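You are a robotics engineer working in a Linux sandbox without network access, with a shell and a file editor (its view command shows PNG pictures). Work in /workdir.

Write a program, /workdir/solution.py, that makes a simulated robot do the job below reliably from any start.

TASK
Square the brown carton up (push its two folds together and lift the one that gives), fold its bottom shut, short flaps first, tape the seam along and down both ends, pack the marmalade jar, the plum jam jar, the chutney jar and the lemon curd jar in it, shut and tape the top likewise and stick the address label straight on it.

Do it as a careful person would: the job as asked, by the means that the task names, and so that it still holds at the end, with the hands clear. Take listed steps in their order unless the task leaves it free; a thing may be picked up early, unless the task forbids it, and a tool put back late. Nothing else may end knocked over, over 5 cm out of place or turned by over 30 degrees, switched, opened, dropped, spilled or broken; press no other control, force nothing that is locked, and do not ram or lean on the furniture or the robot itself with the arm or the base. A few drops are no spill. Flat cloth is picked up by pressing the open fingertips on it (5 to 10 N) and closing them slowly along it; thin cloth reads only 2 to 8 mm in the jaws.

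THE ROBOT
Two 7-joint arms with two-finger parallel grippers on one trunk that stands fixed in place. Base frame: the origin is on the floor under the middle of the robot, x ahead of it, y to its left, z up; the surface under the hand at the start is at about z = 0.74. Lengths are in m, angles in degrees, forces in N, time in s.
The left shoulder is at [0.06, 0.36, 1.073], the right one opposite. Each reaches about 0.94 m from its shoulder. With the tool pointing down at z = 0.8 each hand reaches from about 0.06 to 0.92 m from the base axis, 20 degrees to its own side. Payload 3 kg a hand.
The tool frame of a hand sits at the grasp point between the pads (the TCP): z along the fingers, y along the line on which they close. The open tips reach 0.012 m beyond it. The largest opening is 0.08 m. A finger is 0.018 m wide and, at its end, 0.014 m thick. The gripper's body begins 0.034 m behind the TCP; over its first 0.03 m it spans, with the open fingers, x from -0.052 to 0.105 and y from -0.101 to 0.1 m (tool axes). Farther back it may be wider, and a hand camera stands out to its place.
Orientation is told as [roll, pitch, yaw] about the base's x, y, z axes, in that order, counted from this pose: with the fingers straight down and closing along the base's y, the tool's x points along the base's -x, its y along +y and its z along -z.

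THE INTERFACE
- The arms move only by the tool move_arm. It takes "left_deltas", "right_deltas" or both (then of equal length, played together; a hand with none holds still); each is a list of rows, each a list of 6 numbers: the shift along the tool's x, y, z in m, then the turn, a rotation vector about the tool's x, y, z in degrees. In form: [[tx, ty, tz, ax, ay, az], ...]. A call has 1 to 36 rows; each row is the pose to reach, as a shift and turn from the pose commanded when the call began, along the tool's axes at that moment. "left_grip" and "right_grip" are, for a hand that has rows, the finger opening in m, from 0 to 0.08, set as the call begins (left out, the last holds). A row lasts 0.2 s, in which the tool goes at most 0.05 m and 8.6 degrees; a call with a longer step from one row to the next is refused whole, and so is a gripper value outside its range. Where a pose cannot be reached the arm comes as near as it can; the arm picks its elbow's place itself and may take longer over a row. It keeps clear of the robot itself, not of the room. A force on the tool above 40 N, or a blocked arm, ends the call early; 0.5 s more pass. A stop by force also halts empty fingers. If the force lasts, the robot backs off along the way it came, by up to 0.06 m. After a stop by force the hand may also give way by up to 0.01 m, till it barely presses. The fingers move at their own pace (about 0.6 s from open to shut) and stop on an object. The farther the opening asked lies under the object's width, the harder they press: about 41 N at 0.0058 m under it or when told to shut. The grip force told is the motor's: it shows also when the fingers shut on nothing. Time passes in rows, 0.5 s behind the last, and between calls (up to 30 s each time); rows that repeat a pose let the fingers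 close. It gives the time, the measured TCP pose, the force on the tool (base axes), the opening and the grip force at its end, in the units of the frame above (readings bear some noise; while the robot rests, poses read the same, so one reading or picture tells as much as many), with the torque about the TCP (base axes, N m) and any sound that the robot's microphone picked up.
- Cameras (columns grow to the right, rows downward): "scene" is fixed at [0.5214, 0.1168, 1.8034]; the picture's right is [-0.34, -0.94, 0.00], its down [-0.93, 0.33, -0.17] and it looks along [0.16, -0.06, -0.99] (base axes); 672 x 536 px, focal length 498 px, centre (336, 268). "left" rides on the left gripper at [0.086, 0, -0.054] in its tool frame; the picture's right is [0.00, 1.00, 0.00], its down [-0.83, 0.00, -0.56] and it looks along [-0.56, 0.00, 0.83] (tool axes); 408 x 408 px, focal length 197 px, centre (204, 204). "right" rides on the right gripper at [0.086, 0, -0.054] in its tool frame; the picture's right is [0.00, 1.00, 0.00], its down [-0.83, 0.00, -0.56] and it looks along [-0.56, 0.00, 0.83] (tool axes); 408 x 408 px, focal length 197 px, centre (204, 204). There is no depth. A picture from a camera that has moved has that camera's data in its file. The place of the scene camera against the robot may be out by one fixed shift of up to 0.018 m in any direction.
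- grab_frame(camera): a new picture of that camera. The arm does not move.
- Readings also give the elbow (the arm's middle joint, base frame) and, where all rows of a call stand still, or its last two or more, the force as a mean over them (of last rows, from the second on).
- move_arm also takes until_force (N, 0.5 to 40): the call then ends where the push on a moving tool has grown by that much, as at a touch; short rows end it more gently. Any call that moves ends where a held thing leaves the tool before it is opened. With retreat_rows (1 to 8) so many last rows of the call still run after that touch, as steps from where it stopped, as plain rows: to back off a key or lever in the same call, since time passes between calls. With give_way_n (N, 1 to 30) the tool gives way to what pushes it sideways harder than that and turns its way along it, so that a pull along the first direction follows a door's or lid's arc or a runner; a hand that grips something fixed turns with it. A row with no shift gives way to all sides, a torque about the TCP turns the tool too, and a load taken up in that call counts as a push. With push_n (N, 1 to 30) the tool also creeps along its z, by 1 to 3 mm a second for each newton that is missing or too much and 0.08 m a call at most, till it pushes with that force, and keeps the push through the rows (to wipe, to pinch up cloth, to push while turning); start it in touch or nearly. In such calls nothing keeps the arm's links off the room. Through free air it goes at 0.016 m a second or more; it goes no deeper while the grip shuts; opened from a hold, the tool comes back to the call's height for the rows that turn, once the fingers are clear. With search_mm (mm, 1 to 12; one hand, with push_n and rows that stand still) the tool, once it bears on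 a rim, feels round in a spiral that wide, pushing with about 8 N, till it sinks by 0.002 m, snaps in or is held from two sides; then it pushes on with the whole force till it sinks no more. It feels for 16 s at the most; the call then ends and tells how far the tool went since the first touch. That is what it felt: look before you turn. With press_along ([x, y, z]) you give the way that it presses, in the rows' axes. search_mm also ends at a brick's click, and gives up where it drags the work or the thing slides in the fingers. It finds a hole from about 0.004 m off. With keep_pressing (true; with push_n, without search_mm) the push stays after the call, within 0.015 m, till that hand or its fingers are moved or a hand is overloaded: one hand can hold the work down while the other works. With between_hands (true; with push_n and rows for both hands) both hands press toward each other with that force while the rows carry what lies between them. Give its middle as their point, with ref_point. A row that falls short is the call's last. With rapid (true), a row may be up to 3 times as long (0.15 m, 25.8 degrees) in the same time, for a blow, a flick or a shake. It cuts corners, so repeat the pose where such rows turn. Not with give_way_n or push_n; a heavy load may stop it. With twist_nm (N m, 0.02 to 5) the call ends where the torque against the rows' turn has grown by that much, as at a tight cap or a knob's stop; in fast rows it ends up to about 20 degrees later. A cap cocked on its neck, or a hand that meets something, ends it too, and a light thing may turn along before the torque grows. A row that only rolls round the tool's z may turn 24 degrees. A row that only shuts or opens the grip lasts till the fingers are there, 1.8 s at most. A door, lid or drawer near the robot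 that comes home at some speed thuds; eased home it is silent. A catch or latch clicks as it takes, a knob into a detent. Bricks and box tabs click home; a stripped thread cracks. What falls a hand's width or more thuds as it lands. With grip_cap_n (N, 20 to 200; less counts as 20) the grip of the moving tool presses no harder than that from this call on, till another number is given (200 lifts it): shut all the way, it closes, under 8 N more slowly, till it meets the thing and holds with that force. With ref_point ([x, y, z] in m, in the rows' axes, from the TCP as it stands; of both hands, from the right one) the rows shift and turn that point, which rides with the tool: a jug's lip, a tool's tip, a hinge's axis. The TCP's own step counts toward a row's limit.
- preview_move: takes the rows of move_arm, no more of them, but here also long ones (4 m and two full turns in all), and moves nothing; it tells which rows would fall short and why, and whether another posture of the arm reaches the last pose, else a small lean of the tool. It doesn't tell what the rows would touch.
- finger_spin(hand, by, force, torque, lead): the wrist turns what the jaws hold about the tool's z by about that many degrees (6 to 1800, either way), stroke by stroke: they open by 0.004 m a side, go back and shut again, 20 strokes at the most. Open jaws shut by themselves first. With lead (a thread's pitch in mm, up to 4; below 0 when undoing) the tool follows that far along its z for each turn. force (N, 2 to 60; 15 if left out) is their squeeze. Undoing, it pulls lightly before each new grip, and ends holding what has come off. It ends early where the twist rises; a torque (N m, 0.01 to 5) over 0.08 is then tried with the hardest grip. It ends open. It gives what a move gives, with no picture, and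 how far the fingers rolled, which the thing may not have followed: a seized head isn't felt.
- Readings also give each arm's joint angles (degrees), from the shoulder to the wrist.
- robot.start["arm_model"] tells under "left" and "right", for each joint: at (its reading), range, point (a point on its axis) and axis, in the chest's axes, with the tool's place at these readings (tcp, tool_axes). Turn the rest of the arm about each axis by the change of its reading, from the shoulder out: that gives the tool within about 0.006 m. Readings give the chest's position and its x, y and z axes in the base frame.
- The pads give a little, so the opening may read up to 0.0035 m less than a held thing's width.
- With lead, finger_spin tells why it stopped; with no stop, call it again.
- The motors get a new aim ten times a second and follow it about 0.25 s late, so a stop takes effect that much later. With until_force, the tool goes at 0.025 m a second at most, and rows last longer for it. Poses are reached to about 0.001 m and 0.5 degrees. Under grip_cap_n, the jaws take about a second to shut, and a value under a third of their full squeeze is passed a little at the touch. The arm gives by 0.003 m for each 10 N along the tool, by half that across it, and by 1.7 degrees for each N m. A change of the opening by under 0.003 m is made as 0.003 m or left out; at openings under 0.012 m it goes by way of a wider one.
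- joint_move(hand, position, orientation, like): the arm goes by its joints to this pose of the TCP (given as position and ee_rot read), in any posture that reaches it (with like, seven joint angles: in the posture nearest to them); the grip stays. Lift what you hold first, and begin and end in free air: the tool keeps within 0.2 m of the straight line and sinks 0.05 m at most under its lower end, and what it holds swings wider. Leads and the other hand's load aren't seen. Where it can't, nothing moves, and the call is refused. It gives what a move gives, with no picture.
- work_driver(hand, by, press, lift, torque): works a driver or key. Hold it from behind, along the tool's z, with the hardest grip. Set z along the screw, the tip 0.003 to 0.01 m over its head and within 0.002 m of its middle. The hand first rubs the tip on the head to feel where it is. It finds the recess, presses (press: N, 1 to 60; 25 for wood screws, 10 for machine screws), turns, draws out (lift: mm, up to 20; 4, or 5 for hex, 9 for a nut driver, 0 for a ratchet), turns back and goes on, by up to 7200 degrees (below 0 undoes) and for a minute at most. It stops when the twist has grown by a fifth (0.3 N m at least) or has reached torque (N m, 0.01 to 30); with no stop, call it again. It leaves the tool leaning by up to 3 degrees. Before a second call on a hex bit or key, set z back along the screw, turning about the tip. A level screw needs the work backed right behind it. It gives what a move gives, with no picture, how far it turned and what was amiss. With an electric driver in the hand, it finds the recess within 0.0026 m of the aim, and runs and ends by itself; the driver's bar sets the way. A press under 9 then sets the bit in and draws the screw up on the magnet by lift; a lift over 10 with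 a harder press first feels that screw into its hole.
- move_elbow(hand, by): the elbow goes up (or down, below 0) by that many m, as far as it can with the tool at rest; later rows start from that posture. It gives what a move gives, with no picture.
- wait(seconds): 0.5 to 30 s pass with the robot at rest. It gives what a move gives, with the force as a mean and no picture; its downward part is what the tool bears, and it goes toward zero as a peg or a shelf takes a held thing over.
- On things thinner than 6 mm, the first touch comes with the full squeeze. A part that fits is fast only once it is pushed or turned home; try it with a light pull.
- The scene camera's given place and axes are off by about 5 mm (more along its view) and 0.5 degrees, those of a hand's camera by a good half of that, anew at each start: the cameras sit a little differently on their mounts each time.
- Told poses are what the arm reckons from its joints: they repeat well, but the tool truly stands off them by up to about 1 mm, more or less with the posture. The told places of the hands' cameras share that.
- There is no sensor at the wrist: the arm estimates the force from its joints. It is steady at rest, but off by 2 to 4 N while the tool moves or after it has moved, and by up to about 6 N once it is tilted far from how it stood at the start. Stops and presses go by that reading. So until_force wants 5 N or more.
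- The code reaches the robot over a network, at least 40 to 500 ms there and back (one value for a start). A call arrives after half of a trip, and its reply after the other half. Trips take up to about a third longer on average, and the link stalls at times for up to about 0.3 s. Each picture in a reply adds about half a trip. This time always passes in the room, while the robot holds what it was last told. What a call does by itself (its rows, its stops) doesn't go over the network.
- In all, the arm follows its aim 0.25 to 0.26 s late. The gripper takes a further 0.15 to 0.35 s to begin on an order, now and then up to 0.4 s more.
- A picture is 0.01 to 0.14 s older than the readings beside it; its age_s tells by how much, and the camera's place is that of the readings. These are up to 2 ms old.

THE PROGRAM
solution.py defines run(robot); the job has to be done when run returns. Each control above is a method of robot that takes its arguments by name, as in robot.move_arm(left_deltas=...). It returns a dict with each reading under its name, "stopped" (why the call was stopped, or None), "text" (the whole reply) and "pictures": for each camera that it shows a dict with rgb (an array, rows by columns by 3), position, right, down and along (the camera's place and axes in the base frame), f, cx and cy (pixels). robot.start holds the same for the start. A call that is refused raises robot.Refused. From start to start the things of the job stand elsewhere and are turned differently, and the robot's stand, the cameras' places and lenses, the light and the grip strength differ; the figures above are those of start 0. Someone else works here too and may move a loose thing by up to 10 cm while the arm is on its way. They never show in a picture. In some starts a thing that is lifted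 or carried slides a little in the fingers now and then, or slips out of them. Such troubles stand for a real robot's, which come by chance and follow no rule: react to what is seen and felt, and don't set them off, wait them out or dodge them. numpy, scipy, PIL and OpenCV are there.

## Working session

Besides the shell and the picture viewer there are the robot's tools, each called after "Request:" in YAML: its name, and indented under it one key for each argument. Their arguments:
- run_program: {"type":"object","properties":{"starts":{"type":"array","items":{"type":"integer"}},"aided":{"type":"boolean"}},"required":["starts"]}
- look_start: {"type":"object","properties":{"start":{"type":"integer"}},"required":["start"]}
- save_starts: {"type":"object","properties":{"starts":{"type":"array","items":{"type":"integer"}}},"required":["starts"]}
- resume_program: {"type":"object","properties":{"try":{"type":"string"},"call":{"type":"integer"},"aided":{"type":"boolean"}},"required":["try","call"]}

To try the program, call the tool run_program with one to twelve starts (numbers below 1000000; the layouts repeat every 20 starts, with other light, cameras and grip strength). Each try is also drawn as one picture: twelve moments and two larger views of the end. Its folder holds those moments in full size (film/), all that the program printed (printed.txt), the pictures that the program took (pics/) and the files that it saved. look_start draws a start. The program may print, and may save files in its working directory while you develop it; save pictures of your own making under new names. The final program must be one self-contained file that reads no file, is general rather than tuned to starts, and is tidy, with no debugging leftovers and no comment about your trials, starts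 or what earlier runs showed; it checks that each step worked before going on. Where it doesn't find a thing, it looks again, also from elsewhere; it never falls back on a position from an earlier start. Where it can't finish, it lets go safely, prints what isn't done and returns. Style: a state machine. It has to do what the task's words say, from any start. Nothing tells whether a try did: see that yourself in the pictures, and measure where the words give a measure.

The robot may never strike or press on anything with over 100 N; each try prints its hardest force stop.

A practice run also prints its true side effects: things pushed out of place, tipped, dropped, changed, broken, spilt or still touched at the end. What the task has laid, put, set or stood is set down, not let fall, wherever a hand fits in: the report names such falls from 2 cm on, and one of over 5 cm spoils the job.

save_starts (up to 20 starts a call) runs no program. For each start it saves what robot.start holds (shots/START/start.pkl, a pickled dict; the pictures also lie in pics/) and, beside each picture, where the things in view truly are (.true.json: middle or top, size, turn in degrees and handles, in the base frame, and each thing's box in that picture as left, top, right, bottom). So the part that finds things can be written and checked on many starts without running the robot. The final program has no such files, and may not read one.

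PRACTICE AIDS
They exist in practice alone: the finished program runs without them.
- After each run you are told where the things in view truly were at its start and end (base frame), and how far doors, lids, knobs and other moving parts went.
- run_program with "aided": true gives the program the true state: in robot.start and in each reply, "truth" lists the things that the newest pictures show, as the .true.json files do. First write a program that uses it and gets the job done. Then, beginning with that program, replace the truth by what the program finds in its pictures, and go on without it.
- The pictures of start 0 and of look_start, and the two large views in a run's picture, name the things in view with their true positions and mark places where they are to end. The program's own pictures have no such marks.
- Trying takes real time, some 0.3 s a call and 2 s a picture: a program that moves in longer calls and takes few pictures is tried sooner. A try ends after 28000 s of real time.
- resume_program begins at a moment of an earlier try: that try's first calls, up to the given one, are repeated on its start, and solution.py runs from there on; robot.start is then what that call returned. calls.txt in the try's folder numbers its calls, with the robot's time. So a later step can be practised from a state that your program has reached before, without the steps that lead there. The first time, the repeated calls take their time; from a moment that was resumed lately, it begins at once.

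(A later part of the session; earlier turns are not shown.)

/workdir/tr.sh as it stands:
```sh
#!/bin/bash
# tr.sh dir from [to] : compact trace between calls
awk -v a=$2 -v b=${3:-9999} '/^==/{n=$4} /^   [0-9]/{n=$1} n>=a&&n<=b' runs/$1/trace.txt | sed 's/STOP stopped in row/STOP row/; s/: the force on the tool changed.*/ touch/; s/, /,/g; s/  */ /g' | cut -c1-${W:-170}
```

Request:
run_program:
  starts: [0,1,2,5,6,11,12]
  aided: true

```text
start 0: the program ran to its end; ended at 765 s after 364 calls; force stops 0; side effects: none; picture: runs/064_start0/film.png
truly, at the start (base frame, m): brown carton middle [0.704, -0.175, 0.742], turned -79.0 degrees; marmalade jar middle [0.624, 0.238, 0.771], turned -119.0 degrees; brown carton inside top [0.66, -0.184, 0.818], turned -79.0 degrees; plum jam jar middle [0.6, 0.16, 0.771], turned -110.0 degrees; chutney jar middle [0.702, 0.214, 0.771], turned -101.0 degrees; lemon curd jar middle [0.678, 0.136, 0.771], turned -92.0 degrees; address label middle [0.847, 0.098, 0.815], turned -85.0 degrees; brown carton left bottom flap middle [0.614, -0.162, 0.748], turned to 0.0 degrees (shut 90.0, open 0.0); brown carton front bottom flap middle [0.616, -0.192, 0.742], turned to 0.0 degrees (shut 90.0, open 0.0); red tray middle [0.651, 0.187, 0.746], turned -107.0 degrees; brown carton left wall middle [0.698, -0.145, 0.748], turned to 2.0 degrees (shut 90.0, open 0.0); brown carton back bottom flap middle [0.645, -0.339, 0.751], turned to 0.0 degrees (shut 90.0, open 0.0); brown carton back wall middle [0.732, -0.322, 0.751], turned to 178.0 degrees (shut 90.0, open 0.0); brown carton left top flap middle [0.781, -0.129, 0.748], turned to 0.0 degrees (shut 90.0, open 0.0); brown carton front top flap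 middle [0.791, -0.158, 0.742], turned to 0.0 degrees (shut 90.0, open 0.0); brown carton back top flap middle [0.819, -0.305, 0.751], turned to 0.0 degrees (shut 90.0, open 0.0)
truly, at the end (base frame, m): brown carton middle [0.674, -0.231, 0.792], turned -114.0 degrees; address label middle [0.629, -0.211, 0.845], turned 156.0 degrees; brown carton right top flap middle [0.575, -0.263, 0.839], turned to 90.0 degrees (shut 90.0, open 0.0); brown carton right wall middle [0.56, -0.298, 0.792], turned to 89.0 degrees (shut 90.0, open 0.0); red tray middle [0.651, 0.187, 0.746], turned -107.0 degrees; red tape gun middle [0.725, -0.521, 0.769], turned 7.0 degrees; brown carton left top flap middle [0.632, -0.138, 0.839], turned to 90.0 degrees (shut 90.0, open 0.0); brown carton back top flap middle [0.568, -0.186, 0.843], turned to 90.3 degrees (shut 90.0, open 0.0); brown carton left wall middle [0.647, -0.103, 0.792], turned to 89.0 degrees (shut 90.0, open 0.0)
truly, parts that move: brown carton left bottom flap turns from 90 (shut) to 0 (open) degrees: 0 at the start, 0 to 153.6 on the way, 89.7 at the end; brown carton front bottom flap turns from 90 (shut) to 0 (open) degrees: 0 at the start, -1.1 to 90.3 on the way, 90 at the end; brown carton left wall turns from 90 (shut) to 0 (open) degrees: 2 at the start, 2 to 103.5 on the way, 89 at the end; brown carton back bottom flap turns from 90 (shut) to 0 (open) degrees: 0 at the start, -15 to 90.3 on the way, 90 at the end; brown carton back wall turns from 90 (shut) to 0 (open) degrees: 178 at the start, 76.5 to 178 on the way, 91 at the end; brown carton left top flap turns from 90 (shut) to 0 (open) degrees: 0 at the start, -137.9 to 118.7 on the way, 90 at the end; brown carton front top flap turns from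 90 (shut) to 0 (open) degrees: 0 at the start, -135 to 90.3 on the way, 90.3 at the end; brown carton back top flap turns from 90 (shut) to 0 (open) degrees: 0 at the start, -134.7 to 90.3 on the way, 90.3 at the end
The carton is packed, taped and labelled.
survey shove square stand fold_short fold_long hold_down take_gun lay_tape turn_round shove hold_down lay_tape return_gun shove tumble stand spread_long spread_short pack pack pack pack fold_short shut_top take_gun lay_tape turn_round hold_down lay_tape return_gun shove take_label stick_label

start 1: the program ran to its end; ended at 747 s after 344 calls; force stops 0; side effects: none; picture: runs/064_start1/film.png
truly, at the start (base frame, m): brown carton middle [0.553, -0.146, 0.742], turned -115.0 degrees; marmalade jar middle [0.524, 0.136, 0.771], turned 99.0 degrees; brown carton inside top [0.512, -0.128, 0.818], turned -115.0 degrees; plum jam jar middle [0.494, 0.212, 0.771], turned 108.0 degrees; chutney jar middle [0.448, 0.106, 0.771], turned 117.0 degrees; lemon curd jar middle [0.418, 0.182, 0.771], turned 126.0 degrees; address label middle [0.64, 0.129, 0.815], turned -93.0 degrees; brown carton left wall middle [0.566, -0.119, 0.748], turned to 2.0 degrees (shut 90.0, open 0.0); brown carton left top flap middle [0.643, -0.154, 0.748], turned to 0.0 degrees (shut 90.0, open 0.0); orange t-shirt middle [0.558, 0.514, 0.772], its own corners (two of the hem, then the upper outer ends) [[0.471, 0.507, 0.742], [0.544, 0.519, 0.741], [0.604, 0.416, 0.741], [0.5, 0.59, 0.741]], the middle of its top edge [0.646, 0.491, 0.742], 21% lying open; brown carton front top flap middle [0.634, -0.183, 0.742], turned to 0.0 degrees (shut 90.0, open 0.0); brown carton back wall middle [0.491, -0.283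, 0.751], turned to 178.0 degrees (shut 90.0, open 0.0); brown carton back top flap middle [0.572, -0.32, 0.751], turned to 0.0 degrees (shut 90.0, open 0.0); red tray middle [0.471, 0.159, 0.746], turned 111.0 degrees; brown carton left bottom flap middle [0.488, -0.084, 0.748], turned to 0.0 degrees (shut 90.0, open 0.0); brown carton front bottom flap middle [0.472, -0.11, 0.742], turned to 0.0 degrees (shut 90.0, open 0.0)
truly, at the end (base frame, m): brown carton middle [0.54, -0.256, 0.792], turned -123.0 degrees; address label middle [0.496, -0.237, 0.845], turned 147.0 degrees; red tape gun middle [0.555, -0.495, 0.769], turned 7.0 degrees; red tray middle [0.471, 0.159, 0.746], turned 111.0 degrees; brown carton right top flap middle [0.437, -0.273, 0.839], turned to 90.0 degrees (shut 90.0, open 0.0); brown carton right wall middle [0.417, -0.305, 0.792], turned to 88.9 degrees (shut 90.0, open 0.0); brown carton front top flap middle [0.508, -0.235, 0.843], turned to 90.3 degrees (shut 90.0, open 0.0); brown carton left top flap middle [0.513, -0.158, 0.839], turned to 90.0 degrees (shut 90.0, open 0.0); brown carton left wall middle [0.534, -0.126, 0.792], turned to 88.9 degrees (shut 90.0, open 0.0); brown carton back top flap middle [0.442, -0.195, 0.843], turned to 90.3 degrees (shut 90.0, open 0.0); brown carton back wall middle [0.41, -0.174, 0.792], turned to 91.1 degrees (shut 90.0, open 0.0)
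truly, parts that move: brown carton left wall turns from 90 (shut) to 0 (open) degrees: 2 at the start, 2 to 103 on the way, 88.9 at the end; brown carton left top flap turns from 90 (shut) to 0 (open) degrees: 0 at the start, -138.4 to 118.7 on the way, 90 at the end; brown carton front top flap turns from 90 (shut) to 0 (open) degrees: 0 at the start, -135.2 to 90.3 on the way, 90.3 at the end; brown carton back wall turns from 90 (shut) to 0 (open) degrees: 178 at the start, 77 to 178 on the way, 91.1 at the end; brown carton back top flap turns from 90 (shut) to 0 (open) degrees: 0 at the start, -135.5 to 90.3 on the way, 90.3 at the end; brown carton left bottom flap turns from 90 (shut) to 0 (open) degrees: 0 at the start, 0 to 159 on the way, 89.7 at the end; brown carton front bottom flap turns from 90 (shut) to 0 (open) degrees: 0 at the start, -0.6 to 90.4 on the way, 90 at the end; brown carton back bottom flap turns from 90 (shut) to 0 (open) degrees: 0 at the start, -17 to 90.3 on the way, 90 at the end
The carton is packed, taped and labelled.
survey shove square stand fold_short fold_long hold_down take_gun lay_tape turn_round hold_down lay_tape return_gun shove tumble stand spread_long spread_short pack pack pack pack fold_short shut_top take_gun lay_tape turn_round hold_down lay_tape return_gun take_label stick_label

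start 2: the program ran to its end; ended at 792 s after 348 calls; force stops 1, the hardest at 45 N; side effects: none; picture: runs/064_start2/film.png
truly, at the start (base frame, m): brown carton middle [0.517, -0.138, 0.742], turned -103.0 degrees; marmalade jar middle [0.371, 0.064, 0.771], turned -15.0 degrees; brown carton inside top [0.473, -0.127, 0.818], turned -103.0 degrees; plum jam jar middle [0.452, 0.059, 0.771], turned -6.0 degrees; chutney jar middle [0.375, 0.146, 0.771], turned 3.0 degrees; lemon curd jar middle [0.457, 0.141, 0.771], turned 12.0 degrees; address label middle [0.596, 0.075, 0.815], turned -64.0 degrees; red tray middle [0.414, 0.103, 0.746], turned -3.0 degrees; label feeder middle [0.619, 0.086, 0.777], turned -64.0 degrees; carton leaflet middle [0.823, -0.265, 0.873], turned -74.0 degrees; brown carton left top flap middle [0.606, -0.128, 0.748], turned to 0.0 degrees (shut 90.0, open 0.0); orange t-shirt middle [0.508, 0.464, 0.772], its own corners (two of the hem, then the upper outer ends) [[0.421, 0.457, 0.742], [0.494, 0.469, 0.741], [0.554, 0.366, 0.741], [0.45, 0.54, 0.741]], the middle of its top edge [0.596, 0.441, 0.742], 21% lying open; brown carton front top flap middle [0.603, -0.158, 0.742], turned to 0.0 degrees (shut 90.0, open 0.0); brown carton back top flap middle [0.568, -0.304, 0.751], turned to 0.0 degrees (shut 90.0, open 0.0); brown carton left wall middle [0.524, -0.108, 0.748], turned to 2.0 degrees (shut 90.0, open 0.0); brown carton right top flap middle [0.558, -0.332, 0.744], turned to -0.0 degrees (shut 90.0, open 0.0)
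truly, at the end (base frame, m): brown carton middle [0.546, -0.255, 0.792], turned -120.0 degrees; address label middle [0.506, -0.23, 0.845], turned 150.0 degrees; red tape gun middle [0.473, -0.613, 0.769], turned 17.0 degrees; red tray middle [0.413, 0.102, 0.746], turned -3.0 degrees; label feeder middle [0.619, 0.086, 0.777], turned -64.0 degrees; brown carton right top flap middle [0.444, -0.277, 0.839], turned to 90.0 degrees (shut 90.0, open 0.0); brown carton right wall middle [0.425, -0.31, 0.792], turned to 88.9 degrees (shut 90.0, open 0.0); brown carton front top flap middle [0.513, -0.235, 0.843], turned to 90.3 degrees (shut 90.0, open 0.0); brown carton left top flap middle [0.513, -0.158, 0.839], turned to 90.0 degrees (shut 90.0, open 0.0); brown carton left wall middle [0.532, -0.125, 0.792], turned to 88.9 degrees (shut 90.0, open 0.0); brown carton back top flap middle [0.444, -0.199, 0.843], turned to 90.3 degrees (shut 90.0, open 0.0)
truly, parts that move: brown carton left top flap turns from 90 (shut) to 0 (open) degrees: 0 at the start, -138.7 to 118.7 on the way, 90 at the end; brown carton front top flap turns from 90 (shut) to 0 (open) degrees: 0 at the start, -134.7 to 90.3 on the way, 90.3 at the end; brown carton back top flap turns from 90 (shut) to 0 (open) degrees: 0 at the start, -134.6 to 90.3 on the way, 90.3 at the end; brown carton left wall turns from 90 (shut) to 0 (open) degrees: 2 at the start, 2 to 103 on the way, 88.9 at the end; brown carton right top flap turns from 90 (shut) to 0 (open) degrees: -0 at the start, -135.1 to 116.9 on the way, 90 at the end; brown carton back wall turns from 90 (shut) to 0 (open) degrees: 178 at the start, 77 to 178 on the way, 91.1 at the end; brown carton right wall turns from 90 (shut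) to 0 (open) degrees: 2 at the start, 2 to 103 on the way, 88.9 at the end; brown carton left bottom flap turns from 90 (shut) to 0 (open) degrees: 0 at the start, 0 to 152.9 on the way, 89.7 at the end
fold_short: stopped in row 3 (left hand): the force on the tool passed its limit at 45 N (the readings are from after the stop); the commanded pose is now the measured one
The carton is packed, taped and labelled.
survey shove square stand fold_short fold_long hold_down take_gun lay_tape turn_round hold_down lay_tape return_gun tumble stand spread_long spread_short pack pack pack pack fold_short recover fold_short shut_top take_gun lay_tape turn_round hold_down lay_tape return_gun take_label stick_label

start 5: the program ran to its end; ended at 763 s after 368 calls; force stops 1, the hardest at 40 N; side effects: none; picture: runs/064_start5/film.png
truly, at the start (base frame, m): brown carton middle [0.498, -0.186, 0.742], turned -77.0 degrees; marmalade jar middle [0.458, 0.146, 0.771], turned -103.0 degrees; brown carton inside top [0.454, -0.196, 0.818], turned -77.0 degrees; plum jam jar middle [0.456, 0.064, 0.771], turned -94.0 degrees; chutney jar middle [0.54, 0.145, 0.771], turned -85.0 degrees; lemon curd jar middle [0.538, 0.063, 0.771], turned -76.0 degrees; address label middle [0.644, 0.118, 0.815], turned -87.0 degrees; brown carton back top flap middle [0.617, -0.312, 0.751], turned to 0.0 degrees (shut 90.0, open 0.0); carton leaflet middle [0.861, -0.288, 0.873], turned -82.0 degrees; brown carton right top flap middle [0.62, -0.343, 0.744], turned to -0.0 degrees (shut 90.0, open 0.0); brown carton back wall middle [0.531, -0.332, 0.751], turned to 178.0 degrees (shut 90.0, open 0.0); label feeder middle [0.67, 0.12, 0.777], turned -87.0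 degrees; brown carton front top flap middle [0.584, -0.166, 0.742], turned to 0.0 degrees (shut 90.0, open 0.0); brown carton right wall middle [0.538, -0.362, 0.744], turned to 2.0 degrees (shut 90.0, open 0.0); brown carton left top flap middle [0.574, -0.138, 0.748], turned to 0.0 degrees (shut 90.0, open 0.0); brown carton left wall middle [0.491, -0.156, 0.748], turned to 2.0 degrees (shut 90.0, open 0.0)
truly, at the end (base frame, m): brown carton middle [0.544, -0.261, 0.792], turned -124.0 degrees; address label middle [0.506, -0.235, 0.845], turned 146.0 degrees; red tape gun middle [0.547, -0.526, 0.769], turned 4.0 degrees; red tray middle [0.498, 0.105, 0.746], turned -91.0 degrees; brown carton right top flap middle [0.441, -0.276, 0.839], turned to 90.0 degrees (shut 90.0, open 0.0); brown carton right wall middle [0.42, -0.308, 0.792], turned to 89.0 degrees (shut 90.0, open 0.0); brown carton front top flap middle [0.513, -0.24, 0.843], turned to 90.3 degrees (shut 90.0, open 0.0); brown carton left top flap middle [0.518, -0.163, 0.839], turned to 90.0 degrees (shut 90.0, open 0.0); brown carton left wall middle [0.539, -0.13, 0.792], turned to 89.0 degrees (shut 90.0, open 0.0); brown carton back top flap middle [0.447, -0.199, 0.843], turned to 90.3 degrees (shut 90.0, open 0.0)
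truly, parts that move: brown carton back top flap turns from 90 (shut) to 0 (open) degrees: 0 at the start, -134 to 90.3 on the way, 90.3 at the end; brown carton right top flap turns from 90 (shut) to 0 (open) degrees: -0 at the start, -135.5 to 116.3 on the way, 90 at the end; brown carton back wall turns from 90 (shut) to 0 (open) degrees: 178 at the start, 77.2 to 178 on the way, 91 at the end; brown carton front top flap turns from 90 (shut) to 0 (open) degrees: 0 at the start, -134.8 to 90.3 on the way, 90.3 at the end; brown carton right wall turns from 90 (shut) to 0 (open) degrees: 2 at the start, 2 to 102.8 on the way, 89 at the end; brown carton left top flap turns from 90 (shut) to 0 (open) degrees: 0 at the start, -137.8 to 118.7 on the way, 90 at the end; brown carton left wall turns from 90 (shut) to 0 (open) degrees: 2 at the start, 2 to 102.8 on the way, 89 at the end; brown carton back bottom flap turns from 90 (shut) to 0 (open) degrees: 0 at the start, -13.6 to 90.3 on the way, 90 at the end
shove: stopped in row 3 (right hand): the force on the tool passed its limit at 40 N (the readings are from after the stop); the commanded pose is now the measured one
The carton is packed, taped and labelled.
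survey shove recover shove shove square stand fold_short fold_long hold_down take_gun lay_tape turn_round hold_down lay_tape return_gun shove tumble stand spread_long spread_short pack pack pack pack fold_short shut_top take_gun lay_tape turn_round hold_down lay_tape return_gun take_label stick_label

start 6: the program ran to its end; ended at 826 s after 363 calls; force stops 0; side effects: none; picture: runs/064_start6/film.png
truly, at the start (base frame, m): marmalade jar middle [0.324, 0.146, 0.771], turned -102.0 degrees; brown carton inside top [0.37, -0.14, 0.818], turned -90.0 degrees; plum jam jar middle [0.324, 0.064, 0.771], turned -93.0 degrees; chutney jar middle [0.406, 0.146, 0.771], turned -84.0 degrees; lemon curd jar middle [0.406, 0.064, 0.771], turned -75.0 degrees; address label middle [0.539, 0.115, 0.815], turned -90.0 degrees; carton leaflet middle [0.76, -0.215, 0.873], turned -90.0 degrees; label feeder middle [0.565, 0.115, 0.777], turned -90.0 degrees; brown carton back top flap middle [0.504, -0.29, 0.751], turned to 0.0 degrees (shut 90.0, open 0.0); brown carton front top flap middle [0.504, -0.14, 0.742], turned to 0.0 degrees (shut 90.0, open 0.0); brown carton left top flap middle [0.5, -0.11, 0.748], turned to 0.0 degrees (shut 90.0, open 0.0); orange t-shirt middle [0.458, 0.514, 0.772], its own corners (two of the hem, then the upper outer ends) [[0.371, 0.507, 0.742], [0.444, 0.519, 0.741], [0.504, 0.416, 0.741], [0.4, 0.59, 0.741]], the middle of its top edge [0.546, 0.491, 0.742], 21% lying open; brown carton back wall middle [0.415, -0.29, 0.751], turned to 178.0 degrees (shut 90.0, open 0.0); brown carton left wall middle [0.415, -0.11, 0.748], turned to 2.0 degrees (shut 90.0, open 0.0); red tray middle [0.365, 0.105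, 0.746], turned -90.0 degrees; red tape gun middle [0.44, -0.535, 0.769], turned 10.0 degrees
truly, at the end (base frame, m): brown carton middle [0.549, -0.253, 0.792], turned -120.0 degrees; address label middle [0.505, -0.233, 0.845], turned 151.0 degrees; red tape gun middle [0.448, -0.528, 0.769], turned 11.0 degrees; label feeder middle [0.565, 0.115, 0.777], turned -90.0 degrees; red tray middle [0.365, 0.105, 0.746], turned -90.0 degrees; brown carton right top flap middle [0.448, -0.276, 0.839], turned to 90.0 degrees (shut 90.0, open 0.0); brown carton right wall middle [0.429, -0.309, 0.792], turned to 89.0 degrees (shut 90.0, open 0.0); brown carton left top flap middle [0.517, -0.157, 0.839], turned to 90.0 degrees (shut 90.0, open 0.0); brown carton front top flap middle [0.516, -0.234, 0.843], turned to 90.3 degrees (shut 90.0, open 0.0); brown carton left wall middle [0.535, -0.123, 0.792], turned to 89.0 degrees (shut 90.0, open 0.0); yellow tea towel middle [0.588, -0.787, 0.768], its own corners [[0.585, -0.83, 0.741], [0.556, -0.908, 0.741], [0.638, -0.792, 0.741], [0.634, -0.652, 0.741]], 19% lying open; brown carton back top flap middle [0.448, -0.198, 0.843], turned to 90.3 degrees (shut 90.0, open 0.0)
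truly, parts that move: brown carton back top flap turns from 90 (shut) to 0 (open) degrees: 0 at the start, -133.9 to 90.3 on the way, 90.3 at the end; brown carton front top flap turns from 90 (shut) to 0 (open) degrees: 0 at the start, -139.3 to 90.3 on the way, 90.3 at the end; brown carton left top flap turns from 90 (shut) to 0 (open) degrees: 0 at the start, -137.6 to 118.7 on the way, 90 at the end; brown carton back wall turns from 90 (shut) to 0 (open) degrees: 178 at the start, 77.1 to 178 on the way, 91 at the end; brown carton left wall turns from 90 (shut) to 0 (open) degrees: 2 at the start, 2 to 102.9 on the way, 89 at the end; brown carton back bottom flap turns from 90 (shut) to 0 (open) degrees: 0 at the start, -13.1 to 90.3 on the way, 90 at the end; brown carton left bottom flap turns from 90 (shut) to 0 (open) degrees: 0 at the start, 0 to 162.8 on the way, 89.7 at the end; brown carton front bottom flap turns from 90 (shut) to 0 (open) degrees: 0 at the start, -0.3 to 90.3 on the way, 90 at the end
take_label: the left hand cannot reach [0.49 0.12 0.83]
The carton is packed, taped and labelled.
survey shove square stand fold_short fold_long hold_down take_gun lay_tape turn_round hold_down lay_tape return_gun shove tumble stand spread_long spread_short pack pack pack pack fold_short shut_top take_gun lay_tape turn_round hold_down lay_tape return_gun take_label recover take_label stick_label

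start 11: the program ran to its end; ended at 852 s after 368 calls; force stops 0; side effects: parcel label is still touched; picture: runs/064_start11/film.png
truly, at the start (base frame, m): marmalade jar middle [0.348, 0.088, 0.771], turned -19.0 degrees; brown carton inside top [0.378, -0.33, 0.818], turned 2.0 degrees; plum jam jar middle [0.429, 0.078, 0.771], turned -10.0 degrees; chutney jar middle [0.359, 0.169, 0.771], turned -1.0 degrees; lemon curd jar middle [0.44, 0.159, 0.771], turned 8.0 degrees; address label middle [0.563, 0.066, 0.815], turned -97.0 degrees; brown carton back bottom flap middle [0.529, -0.368, 0.751], turned to 0.0 degrees (shut 90.0, open 0.0); brown carton back wall middle [0.526, -0.28, 0.751], turned to 178.0 degrees (shut 90.0, open 0.0); brown carton back top flap middle [0.522, -0.191, 0.751], turned to 0.0 degrees (shut 90.0, open 0.0); brown carton front bottom flap middle [0.38, -0.374, 0.742], turned to 0.0 degrees (shut 90.0, open 0.0); label feeder middle [0.588, 0.062, 0.777], turned -97.0 degrees; red tape gun middle [0.451, -0.537, 0.769], turned -14.0 degrees; brown carton left bottom flap middle [0.349, -0.372, 0.748], turned to 0.0 degrees (shut 90.0, open 0.0); brown carton left wall middle [0.346, -0.287, 0.748], turned to 2.0 degrees (shut 90.0, open 0.0); carton leaflet middle [0.807, -0.223, 0.873], turned -85.0 degrees; brown carton front top flap middle [0.373, -0.197, 0.742], turned to 0.0 degrees (shut 90.0, open 0.0)
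truly, at the end (base frame, m): brown carton middle [0.545, -0.264, 0.792], turned -124.0 degrees; address label middle [0.493, -0.164, 1.021], turned -177.0 degrees; brown carton left top flap middle [0.52, -0.166, 0.839], turned to 90.0 degrees (shut 90.0, open 0.0); brown carton back top flap middle [0.448, -0.201, 0.843], turned to 90.3 degrees (shut 90.0, open 0.0); brown carton front top flap middle [0.513, -0.243, 0.843], turned to 90.3 degrees (shut 90.0, open 0.0); brown carton right top flap middle [0.441, -0.278, 0.839], turned to 90.0 degrees (shut 90.0, open 0.0); brown carton left wall middle [0.541, -0.134, 0.792], turned to 88.9 degrees (shut 90.0, open 0.0); brown carton back wall middle [0.416, -0.179, 0.792], turned to 91.1 degrees (shut 90.0, open 0.0); brown carton right wall middle [0.42, -0.31, 0.792], turned to 88.9 degrees (shut 90.0, open 0.0); label feeder middle [0.588, 0.062, 0.777], turned -97.0 degrees; carton leaflet middle [0.807, -0.223, 0.873], turned -85.0 degrees; red tray middle [0.394, 0.123, 0.746], turned -7.0 degrees; red tape gun middle [0.437, -0.533, 0.769], turned -13.0 degrees
truly, parts that move: brown carton back bottom flap turns from 90 (shut) to 0 (open) degrees: 0 at the start, -12.8 to 90.5 on the way, 90 at the end; brown carton back wall turns from 90 (shut) to 0 (open) degrees: 178 at the start, 77.3 to 178 on the way, 91.1 at the end; brown carton back top flap turns from 90 (shut) to 0 (open) degrees: 0 at the start, -134.4 to 90.3 on the way, 90.3 at the end; brown carton front bottom flap turns from 90 (shut) to 0 (open) degrees: 0 at the start, -0.8 to 90.5 on the way, 90 at the end; brown carton left bottom flap turns from 90 (shut) to 0 (open) degrees: 0 at the start, 0 to 164.1 on the way, 89.7 at the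 end; brown carton left wall turns from 90 (shut) to 0 (open) degrees: 2 at the start, 2 to 102.7 on the way, 88.9 at the end; brown carton front top flap turns from 90 (shut) to 0 (open) degrees: 0 at the start, -137 to 90.3 on the way, 90.3 at the end; brown carton left top flap turns from 90 (shut) to 0 (open) degrees: 0 at the start, -137.1 to 118.6 on the way, 90 at the end
lay_tape: stopped in row 5 (right hand): the held thing left the tool; the commanded pose is now the measured one
stick_label: the left hand cannot reach [ 0.51 -0.22  1.02]
recover: the left hand cannot reach [ 0.49 -0.13  1.06]
recover: the left hand cannot reach [ 0.49 -0.13  1.06]
recover: the left hand cannot reach [ 0.49 -0.13  1.07]
halted at recover call 368
survey shove shove square stand fold_short fold_long hold_down take_gun lay_tape turn_round hold_down lay_tape recover tidy_gun return_gun shove tumble stand spread_long spread_short pack pack pack pack fold_short shut_top take_gun lay_tape turn_round hold_down lay_tape return_gun take_label stick_label recover recover recover recover

start 12: the program ran to its end; ended at 786 s after 365 calls; force stops 0; side effects: none; picture: runs/064_start12/film.png
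truly, at the start (base frame, m): brown carton middle [0.398, -0.196, 0.742], turned -84.0 degrees; marmalade jar middle [0.355, 0.095, 0.771], turned -118.0 degrees; brown carton inside top [0.354, -0.201, 0.818], turned -84.0 degrees; plum jam jar middle [0.333, 0.016, 0.771], turned -109.0 degrees; chutney jar middle [0.434, 0.073, 0.771], turned -100.0 degrees; lemon curd jar middle [0.412, -0.006, 0.771], turned -91.0 degrees; address label middle [0.559, 0.031, 0.815], turned -90.0 degrees; brown carton back top flap middle [0.502, -0.336, 0.751], turned to 0.0 degrees (shut 90.0, open 0.0); brown carton front top flap middle [0.487, -0.187, 0.742], turned to 0.0 degrees (shut 90.0, open 0.0); brown carton left top flap middle [0.48, -0.157, 0.748], turned to 0.0 degrees (shut 90.0, open 0.0); label feeder middle [0.585, 0.031, 0.777], turned -90.0 degrees; brown carton back wall middle [0.414, -0.345, 0.751], turned to 178.0 degrees (shut 90.0, open 0.0); carton leaflet middle [0.787, -0.169, 0.873], turned -96.0 degrees; brown carton left wall middle [0.395, -0.166, 0.748], turned to 2.0 degrees (shut 90.0, open 0.0); red tape gun middle [0.442, -0.523, 0.769], turned 14.0 degrees; brown carton back bottom flap middle [0.326, -0.354, 0.751], turned to 0.0 degrees (shut 90.0, open 0.0)
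truly, at the end (base frame, m): brown carton middle [0.548, -0.268, 0.792], turned -124.0 degrees; address label middle [0.503, -0.249, 0.845], turned 146.0 degrees; red tape gun middle [0.448, -0.518, 0.769], turned 16.0 degrees; label feeder middle [0.586, 0.032, 0.777], turned -90.0 degrees; brown carton right top flap middle [0.445, -0.283, 0.839], turned to 90.0 degrees (shut 90.0, open 0.0); red tray middle [0.383, 0.045, 0.746], turned -106.0 degrees; brown carton right wall middle [0.424, -0.315, 0.792], turned to 89.0 degrees (shut 90.0, open 0.0); brown carton front top flap middle [0.516, -0.247, 0.843], turned to 90.3 degrees (shut 90.0, open 0.0); brown carton left top flap middle [0.522, -0.17, 0.839], turned to 90.0 degrees (shut 90.0, open 0.0); brown carton back top flap middle [0.451, -0.206, 0.843], turned to 90.3 degrees (shut 90.0, open 0.0); brown carton left wall middle [0.543, -0.138, 0.792], turned to 89.0 degrees (shut 90.0, open 0.0)
truly, parts that move: brown carton back top flap turns from 90 (shut) to 0 (open) degrees: 0 at the start, -134.4 to 90.3 on the way, 90.3 at the end; brown carton front top flap turns from 90 (shut) to 0 (open) degrees: 0 at the start, -135.4 to 90.3 on the way, 90.3 at the end; brown carton left top flap turns from 90 (shut) to 0 (open) degrees: 0 at the start, -138.8 to 118.7 on the way, 90 at the end; brown carton back wall turns from 90 (shut) to 0 (open) degrees: 178 at the start, 76.2 to 178 on the way, 91 at the end; brown carton left wall turns from 90 (shut) to 0 (open) degrees: 2 at the start, 2 to 103.8 on the way, 89 at the end; brown carton back bottom flap turns from 90 (shut) to 0 (open) degrees: 0 at the start, -11.8 to 90.3 on the way, 90 at the end; brown carton front bottom flap turns from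 90 (shut) to 0 (open) degrees: 0 at the start, -1.4 to 90.3 on the way, 90 at the end; brown carton left bottom flap turns from 90 (shut) to 0 (open) degrees: 0 at the start, 0 to 157.5 on the way, 89.7 at the end
The carton is packed, taped and labelled.
survey make_room shove square stand fold_short fold_long hold_down take_gun lay_tape turn_round hold_down lay_tape return_gun shove tumble stand spread_long spread_short pack pack pack pack fold_short shut_top take_gun lay_tape turn_round hold_down lay_tape return_gun take_label stick_label
```

```bash
cd /workdir; grep -h SETBACK runs/064_*/trace.txt | cut -c1-150 | sort | uniq -c
```

```text
      1   SETBACK stopped in row 3 (left hand): the force on the tool passed its limit at 45 N (the readings are from after the stop); the commanded pose is n
      1   SETBACK stopped in row 3 (right hand): the force on the tool passed its limit at 40 N (the readings are from after the stop); the commanded pose is 
      1   SETBACK stopped in row 5 (right hand): the held thing left the tool; the commanded pose is now the measured one
      2   SETBACK the left hand cannot reach [ 0.49 -0.13  1.06]
      1   SETBACK the left hand cannot reach [ 0.49 -0.13  1.07]
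      1   SETBACK the left hand cannot reach [ 0.51 -0.22  1.02]
      1   SETBACK the left hand cannot reach [0.49 0.12 0.83]
```

```bash
cd /workdir; cp job.py job_064.py; for s in 2 5; do echo "--- $s"; grep -B7 -A1 SETBACK runs/064_start$s/trace.txt | sed 's/, /,/g; s/  */ /g' | cut -c1-230; done; echo --- 6;  grep -B6 -A16 SETBACK runs/064_start6/trace.txt | grep -v '^  \. \|true' | sed 's/, /,/g; s/  */ /g' | cut -c1-100
```

```text
--- 2
== inspect call 215 t500
 216 t503.1 m L [0.524,-0.144,1.033] F[0.0,-0.9,-0.5] g0.0800 q[3,42,61,86,-37,74,-53] R [0.401,-0.352,1.033] F[-0.4,0.3,-0.4] g0.0800 q[16,-36,-15,158,-10,58,-50] 
 . recognise (0.4614 -0.2478 -120.4) standing sealed skew 90 flaps [-66,-66,-67,-73] q0.158
 true {'bottom_c': [0.46,-0.249,0.746],'bottom': [None,None,90,90],'top_c': [0.46,-0.249,0.843],'yaw': -120.7,'top': [-69,-69,-72,-70],'skew': 87} 1.1s
== fold_short call 218 t503
 219 t508.2 m L [0.592,-0.026,0.956] F[-0.6,1.5,-1.1] g0.0800 q[-9,36,49,101,-17,54,14] R [0.332,-0.47,0.957] F[-1.2,-0.7,-0.9] g0.0800 q[-13,-39,-18,173,2,44,1] 
 220 t510.2 m L [0.591,-0.026,0.84] F[0.7,-1.0,-0.8] g0.0800 q[-4,46,42,102,-23,44,16] R [0.331,-0.47,0.839] F[-0.8,-0.5,-1.3] g0.0800 q[-34,-9,16,172,49,21,-35] STOP stopped in row 3 (left hand): the force on the tool passed its 
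 SETBACK stopped in row 3 (left hand): the force on the tool passed its limit at 45 N (the readings are from after the stop); the commanded pose is now the measured one
== recover call 220 t510
--- 5
 . recognise (0.5178 -0.2576 -77.1) lying skew 3 flaps [0,0,0,0] q0.163
 true {'yaw': -77.3,'bottom': [None,0,0,None],'top_c': [0.56,-0.2485,0.746],'top': [None,0,0,0],'skew': 2} 1.5s
== shove call 7 t17
 8 t21.7 m L [0.45,0.15,1.1] F[-1.0,-0.5,-2.1] g0.0800 q[16,-20,12,135,5,64,25] R [0.518,-0.258,0.888] F[-1.0,-0.3,0.6] g0.0800 q[27,5,-14,144,2,31,-61] 
 9 t22.9 m R [0.518,-0.258,0.789] F[-1.3,-0.8,0.1] g0.0800 q[26,21,-11,142,13,18,-69] 
 10 t24.1 m R [0.518,-0.258,0.772] F[-1.4,-0.4,-0.8] g0.0800 q[24,24,-9,141,14,15,-70] 
 11 t25.2 m R [0.518,-0.258,0.765] F[-2.0,-0.3,-0.7] g0.0800 q[24,25,-8,141,14,15,-70] STOP stopped in row 3 (right hand): the force on the tool passed its limit at 40 N (the readings are from after the stop); the commanded pose i
 SETBACK stopped in row 3 (right hand): the force on the tool passed its limit at 40 N (the readings are from after the stop); the commanded pose is now the measured one
== recover call 11 t25
--- 6
== take_label call 314 t724
 315 t729.6 m L [0.456,0.116,1.03] F[-0.1,1.0,0.2] g0.0794 q[-13,-15,43,137,13,55,22] R [0.484,-0.55
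 316 t730.9 m L [0.507,0.115,0.979] F[0.2,1.0,-0.9] g0.0794 q[-17,0,46,133,0,47,29] 
 318 t736.3 m L [0.46,0.115,0.849] F[0.1,1.0,-0.8] g0.0395 q[-64,-63,108,158,-19,-33,2] 
 319 t738.6 m L [0.483,0.116,0.83] F[0.3,0.4,-0.8] g0.0395 q[-74,-58,119,154,-2,-33,-17] left hand o
 SETBACK the left hand cannot reach [0.49 0.12 0.83]
== recover call 319 t739
 320 t739.8 m R [0.484,-0.551,1.099] F[0.5,0.5,0.1] g0.0801 q[-12,-15,-11,131,-4,65,-21] 
 321 t741.4 m R [0.484,-0.55,1.129] F[0.5,0.7,-0.5] g0.0801 q[-12,-16,-11,127,-4,70,-21] 
 322 t742.3 m R [0.484,-0.55,1.149] F[0.0,0.7,-0.3] g0.0801 q[-12,-17,-11,125,-4,72,-21] 
 323 t743.7 m L [0.483,0.116,0.83] F[0.5,0.7,-1.2] g0.0514 q[-74,-58,119,154,-2,-32,-17] 
 324 t745.0 m L [0.46,0.116,0.849] F[0.3,0.3,-0.9] g0.0514 q[-68,-54,115,159,-1,-30,-18] 
 325 t747.4 m L [0.46,0.115,1.061] F[1.1,-0.3,-1.9] g0.0514 q[-19,-38,56,162,-9,1,-39] 
 326 t751.0 m L [0.45,0.149,1.1] F[-0.2,1.0,-0.6] g0.0514 q[-26,-30,49,134,23,69,9] R [0.48,-0.55,1.
 327 t753.3 j L [0.45,0.15,1.099] F[0.5,-0.3,-0.1] g0.0514 q[24,-19,3,135,1,64,27] 
== inspect call 327 t753
 328 t757.3 m L [0.544,-0.112,1.074] F[-0.3,0.9,-0.6] g0.0794 q[34,24,13,86,-6,71,-73] R [0.422,-0.3
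== take_label call 330 t757
 331 t762.9 m L [0.459,0.116,1.03] F[1.0,0.8,-0.7] g0.0794 q[27,-11,5,138,1,53,31] R [0.48,-0.55,1.1
```

```bash
cd /workdir && grep -m1 -B14 -A22 SETBACK runs/064_start11/trace.txt | sed 's/, /,/g; s/  */ /g' | cut -c1-150; W=100 ./tr.sh 064_start11 345 364 | grep -v "true\|^ \."
```

```text
 104 t271.6 m L [0.506,-0.147,0.936] F[-1.3,-1.3,0.0] g0.0500 q[23,29,24,105,24,40,-88] 
 105 t273.1 m L [0.508,-0.148,0.933] F[-1.3,-0.2,16.7] g0.0500 q[23,30,24,105,23,40,-88] 
== lay_tape call 105 t273
 . held (0.4754 -0.2166 -114.4) standing skew 87 flaps [90,90,90,90,'T',-1] None
 107 t275.6 m R [0.401,-0.381,1.162] F[0.1,0.4,-6.3] g0.0219 q[61,33,-93,109,29,146,-43] 
 108 t277.7 m R [0.45,-0.272,1.133] F[1.0,-0.1,-6.9] g0.0219 q[65,43,-90,106,49,148,-32] 
 . band [0.003 0.494] 0.0s
 110 t279.4 m R [0.451,-0.273,1.12] F[2.3,0.9,-6.8] g0.0219 q[65,43,-89,107,49,147,-33] 
 111 t281.3 m R [0.45,-0.272,1.109] F[1.5,0.0,-6.2] g0.0219 q[65,43,-88,108,49,146,-33] heard: rip STOP stopped in row 6 (right hand): the force on th
 112 t285.6 m R [0.402,-0.38,1.108] F[1.7,1.8,0.6] g0.0219 q[59,38,-89,113,31,141,-47] heard: rip,rip 
 113 t290.1 m R [0.346,-0.504,0.987] F[4.3,3.7,-6.6] g0.0219 q[17,39,-57,116,22,132,-95] heard: rip 
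 114 t291.9 m R [0.349,-0.495,0.988] F[2.4,0.6,-6.6] g0.0219 q[17,38,-57,116,22,133,-94] heard: rip STOP stopped in row 5 (right hand): the force on t
 115 t295.1 m R [0.351,-0.494,0.94] F[-1.0,-4.4,-5.1] g0.0219 q[15,44,-53,116,26,129,-96] heard: rip 
 116 t296.7 m R [0.334,-0.531,1.003] F[-0.1,1.5,-3.4] g0.0000 q[21,38,-65,116,18,129,-85] heard: snap STOP stopped in row 5 (right hand): the held thi
 SETBACK stopped in row 5 (right hand): the held thing left the tool; the commanded pose is now the measured one
== recover call 116 t297
 117 t298.2 m R [0.334,-0.531,1.003] F[-0.5,1.0,-3.3] g0.0119 q[21,38,-64,116,18,129,-86] 
 118 t299.7 m R [0.354,-0.552,1.008] F[2.7,2.2,-2.7] g0.0119 q[16,41,-62,109,18,132,-86] 
 119 t300.8 m R [0.354,-0.552,1.06] F[3.2,0.9,-5.9] g0.0119 q[18,37,-66,107,15,138,-85] 
 120 t302.3 m L [0.509,-0.148,0.933] F[-0.6,-0.6,17.7] g0.0616 q[23,30,24,105,24,40,-88] 
 121 t303.6 m L [0.512,-0.135,0.949] F[-0.7,-0.1,-1.3] g0.0621 q[21,27,24,106,24,42,-89] 
 122 t305.1 m L [0.512,-0.134,1.05] F[-1.0,-0.4,-3.5] g0.0621 q[20,20,25,102,23,53,-84] 
 123 t309.2 m L [0.45,0.15,1.09] F[0.4,-0.7,0.5] g0.0621 q[8,-20,19,136,7,63,22] R [0.48,-0.549,1.1] F[-1.2,-0.4,-0.5] g0.0119 q[74,51,-115,128,45,83,
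 124 t314.4 j R [0.48,-0.55,1.1] F[1.1,-0.4,-1.2] g0.0119 q[3,-18,-25,132,-9,65,-17] 
== inspect call 124 t314
 125 t318.4 m L [0.523,-0.108,1.136] F[0.2,0.6,-0.8] g0.0799 q[22,21,29,84,-10,78,-64] R [0.425,-0.326,1.148] F[0.0,-0.1,-0.4] g0.0797 q[22,-36,-14,14
 . recognise (0.4710 -0.2100 -115.0) standing skew 88 flaps [90,90,90,90,'T',1,-1] q0.239
 true {'bottom_c': [0.4715,-0.21,0.917],'yaw': -114.8,'bottom': [90,90,95,96],'top_c': [0.4715,-0.21,0.82],'top': [None,None,1,1],'skew': 87} 0.6s
 . taped (-1,True) 0.0s
 . taped (1,True) 0.0s
== tidy_gun call 127 t318
 128 t322.4 m R [0.397,-0.542,0.91] F[1.1,-0.9,-0.9] g0.0797 q[-5,-12,-25,158,-9,33,-9] 
 . locate (0.4134 -0.5132 -2.4) q0.04 0.2s
 . locate (0.3426 -0.5006 100.8) q0.33 8.7s
 130 t335.7 m R [0.368,-0.544,0.909] F[1.1,-1.7,-0.9] g0.0797 q[9,-20,-45,162,-25,35,-114] 
 . locate (0.3432 -0.5012 100.5) q0.17 0.2s
 . locate (0.3432 -0.5012 100.5) q0.17 7.3s
== take_label call 345 t810
 346 t815.9 m L [0.484,0.077,1.03] F[0.5,-2.0,-1.4] g0.0799 q[-32,-9,65,129,10,55,19] R [0.48,-0.551
 347 t817.0 m L [0.532,0.07,0.98] F[-0.6,-0.7,-1.6] g0.0799 q[-30,16,63,123,-18,51,37] 
 349 t821.6 m L [0.485,0.074,0.848] F[1.7,-2.4,1.0] g0.0400 q[-27,31,61,144,-132,49,46] 
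 350 t823.3 m L [0.516,0.072,0.83] F[0.1,-3.5,-0.2] g0.0400 q[-24,36,56,138,-135,49,44] 
 351 t825.5 m L [0.518,0.071,0.835] F[4.8,-3.1,13.4] g0.0003 q[-24,36,57,138,-136,50,44] 
 352 t827.4 m L [0.492,0.074,0.869] F[1.6,-3.9,-2.3] g0.0003 q[-30,27,64,143,-129,45,44] 
 353 t830.5 m L [0.456,0.08,1.023] F[0.0,-3.2,-0.2] g0.0003 q[-43,-41,68,144,-101,-16,48] 
== stick_label call 353 t830
 354 t832.8 m R [0.413,-0.321,1.032] F[0.8,-1.1,-1.2] g0.0799 q[21,-33,-14,156,-9,57,-42] 
 356 t837.3 m L [0.495,-0.131,1.023] F[-1.2,-1.3,-0.9] g0.0003 q[0,44,50,85,-165,-32,23] R [0.427,-0
 SETBACK the left hand cannot reach [ 0.51 -0.22 1.02]
== recover call 356 t837
 357 t838.9 m R [0.427,-0.341,0.977] F[1.0,-1.7,-1.2] g0.0119 q[21,-28,-22,162,-6,40,-50] 
 358 t840.2 m R [0.425,-0.344,1.007] F[0.9,-0.3,-0.8] g0.0119 q[20,-32,-21,160,-7,46,-50] 
 359 t841.3 m R [0.424,-0.344,1.06] F[1.2,-1.8,-3.5] g0.0119 q[20,-37,-19,155,-6,56,-49] 
 360 t842.4 m L [0.493,-0.131,1.041] F[-0.6,-1.7,-2.2] g0.0003 q[0,41,50,86,-164,-33,23] left hand o
 SETBACK the left hand cannot reach [ 0.49 -0.13 1.06]
== recover call 360 t842
 361 t844.0 m R [0.425,-0.344,1.06] F[1.3,-1.5,-4.1] g0.0240 q[20,-37,-19,155,-6,56,-49] 
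 362 t845.5 m R [0.422,-0.348,1.09] F[0.2,-2.3,-1.7] g0.0240 q[19,-39,-18,152,-6,61,-49] 
 363 t846.4 m R [0.422,-0.348,1.11] F[1.7,0.8,-1.4] g0.0240 q[19,-40,-18,149,-6,64,-48] 
 364 t847.3 m L [0.492,-0.131,1.05] F[-0.4,-2.7,-2.0] g0.0003 q[-1,40,50,86,-163,-33,23] left hand o
 SETBACK the left hand cannot reach [ 0.49 -0.13 1.06]
== recover call 364 t847
```

```bash
cd /workdir && for s in 0 1 2 5 6 12; do echo "-- $s"; tac runs/064_start$s/trace.txt | sed '/== take_label/q' | tac | grep -o "^   [0-9]* .* L \[[^R]*" | sed 's/ t[0-9.]* m L//; s/F\[[^]]*\]//; s/, /,/g; s/  */ /g' | sed -n '2,4p;7,8p;10p' | cut -c1-75; done
```

```text
-- 0
 333 [0.778,0.108,0.98] g0.0801 q[-1,50,34,63,-27,74,35] 
 335 [0.77,0.093,0.849] g0.0400 q[4,47,20,92,-109,28,24] 
 336 [0.8,0.096,0.83] g0.0400 q[4,53,19,84,-107,27,20] 
 339 [0.738,0.09,1.022] g0.0002 q[-2,25,26,105,-86,28,5] 
 342 [0.636,-0.199,1.025] g0.0002 q[-3,82,87,63,-38,64,-154] 
 344 [0.636,-0.199,0.933] g0.0002 q[-3,85,79,65,-34,57,-161] 
-- 1
 313 [0.609,0.133,0.981] g0.0799 q[-24,21,50,114,-19,54,32] 
 315 [0.563,0.134,0.849] g0.0399 q[-19,26,43,135,-136,37,50] 
 316 [0.593,0.133,0.83] g0.0399 q[-18,32,41,129,-138,38,47] 
 319 [0.533,0.137,1.023] g0.0003 q[-23,-10,43,142,-103,8,29] 
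 322 [0.508,-0.22,1.025] g0.0003 q[0,48,58,89,12,50,-177] 
 324 [0.507,-0.22,0.933] g0.0003 q[2,56,55,91,10,44,-182] 
-- 2
 317 [0.566,0.06,0.98] g0.0800 q[2,14,30,116,-9,52,63] 
 319 [0.523,0.04,0.848] g0.0400 q[17,27,28,127,-91,56,51] 
 320 [0.552,0.054,0.831] g0.0400 q[16,30,26,124,-95,55,51] 
 323 [0.496,0.027,1.022] g0.0003 q[15,2,34,131,-66,54,29] 
 326 [0.514,-0.217,1.025] g0.0003 q[-8,60,72,92,-9,46,-164] 
 328 [0.513,-0.217,0.932] g0.0003 q[-6,67,66,93,-12,40,-168] 
-- 5
 337 [0.612,0.119,0.98] g0.0800 q[-15,19,41,113,-15,54,37] 
 339 [0.564,0.114,0.848] g0.0400 q[-6,25,35,133,-125,39,50] 
 340 [0.595,0.117,0.83] g0.0400 q[-6,30,33,127,-127,39,48] 
 343 [0.534,0.112,1.022] g0.0005 q[-8,-8,35,142,-89,20,23] 
 346 [0.515,-0.222,1.026] g0.0005 q[-3,55,65,87,2,51,-172] 
 348 [0.514,-0.222,0.933] g0.0005 q[-1,62,61,89,-1,44,-176] 
-- 6
 332 [0.51,0.116,0.98] g0.0794 q[25,1,3,132,0,47,29] 
 334 [0.462,0.116,0.849] g0.0395 q[26,11,9,147,-127,36,66] 
 335 [0.493,0.116,0.831] g0.0395 q[24,17,8,142,-130,35,66] 
 338 [0.43,0.116,1.023] g0.0003 q[26,-23,9,158,-87,23,23] 
 341 [0.515,-0.216,1.025] g0.0003 q[-11,72,81,90,-29,49,-152] 
 343 [0.516,-0.216,0.933] g0.0003 q[-10,78,75,92,-31,43,-156] 
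-- 12
 334 [0.529,0.032,0.981] g0.0796 q[-17,16,54,119,-17,52,46] 
 336 [0.481,0.033,0.849] g0.0394 q[-6,26,48,138,-118,49,50] 
 337 [0.512,0.033,0.831] g0.0394 q[-5,31,45,133,-122,50,49] 
 340 [0.452,0.033,1.022] g0.0003 q[-9,-16,50,146,-75,21,22] 
 343 [0.512,-0.234,1.024] g0.0003 q[-1,57,65,85,-1,52,-171] 
 345 [0.512,-0.234,0.933] g0.0003 q[0,64,62,86,-3,45,-175] 
```

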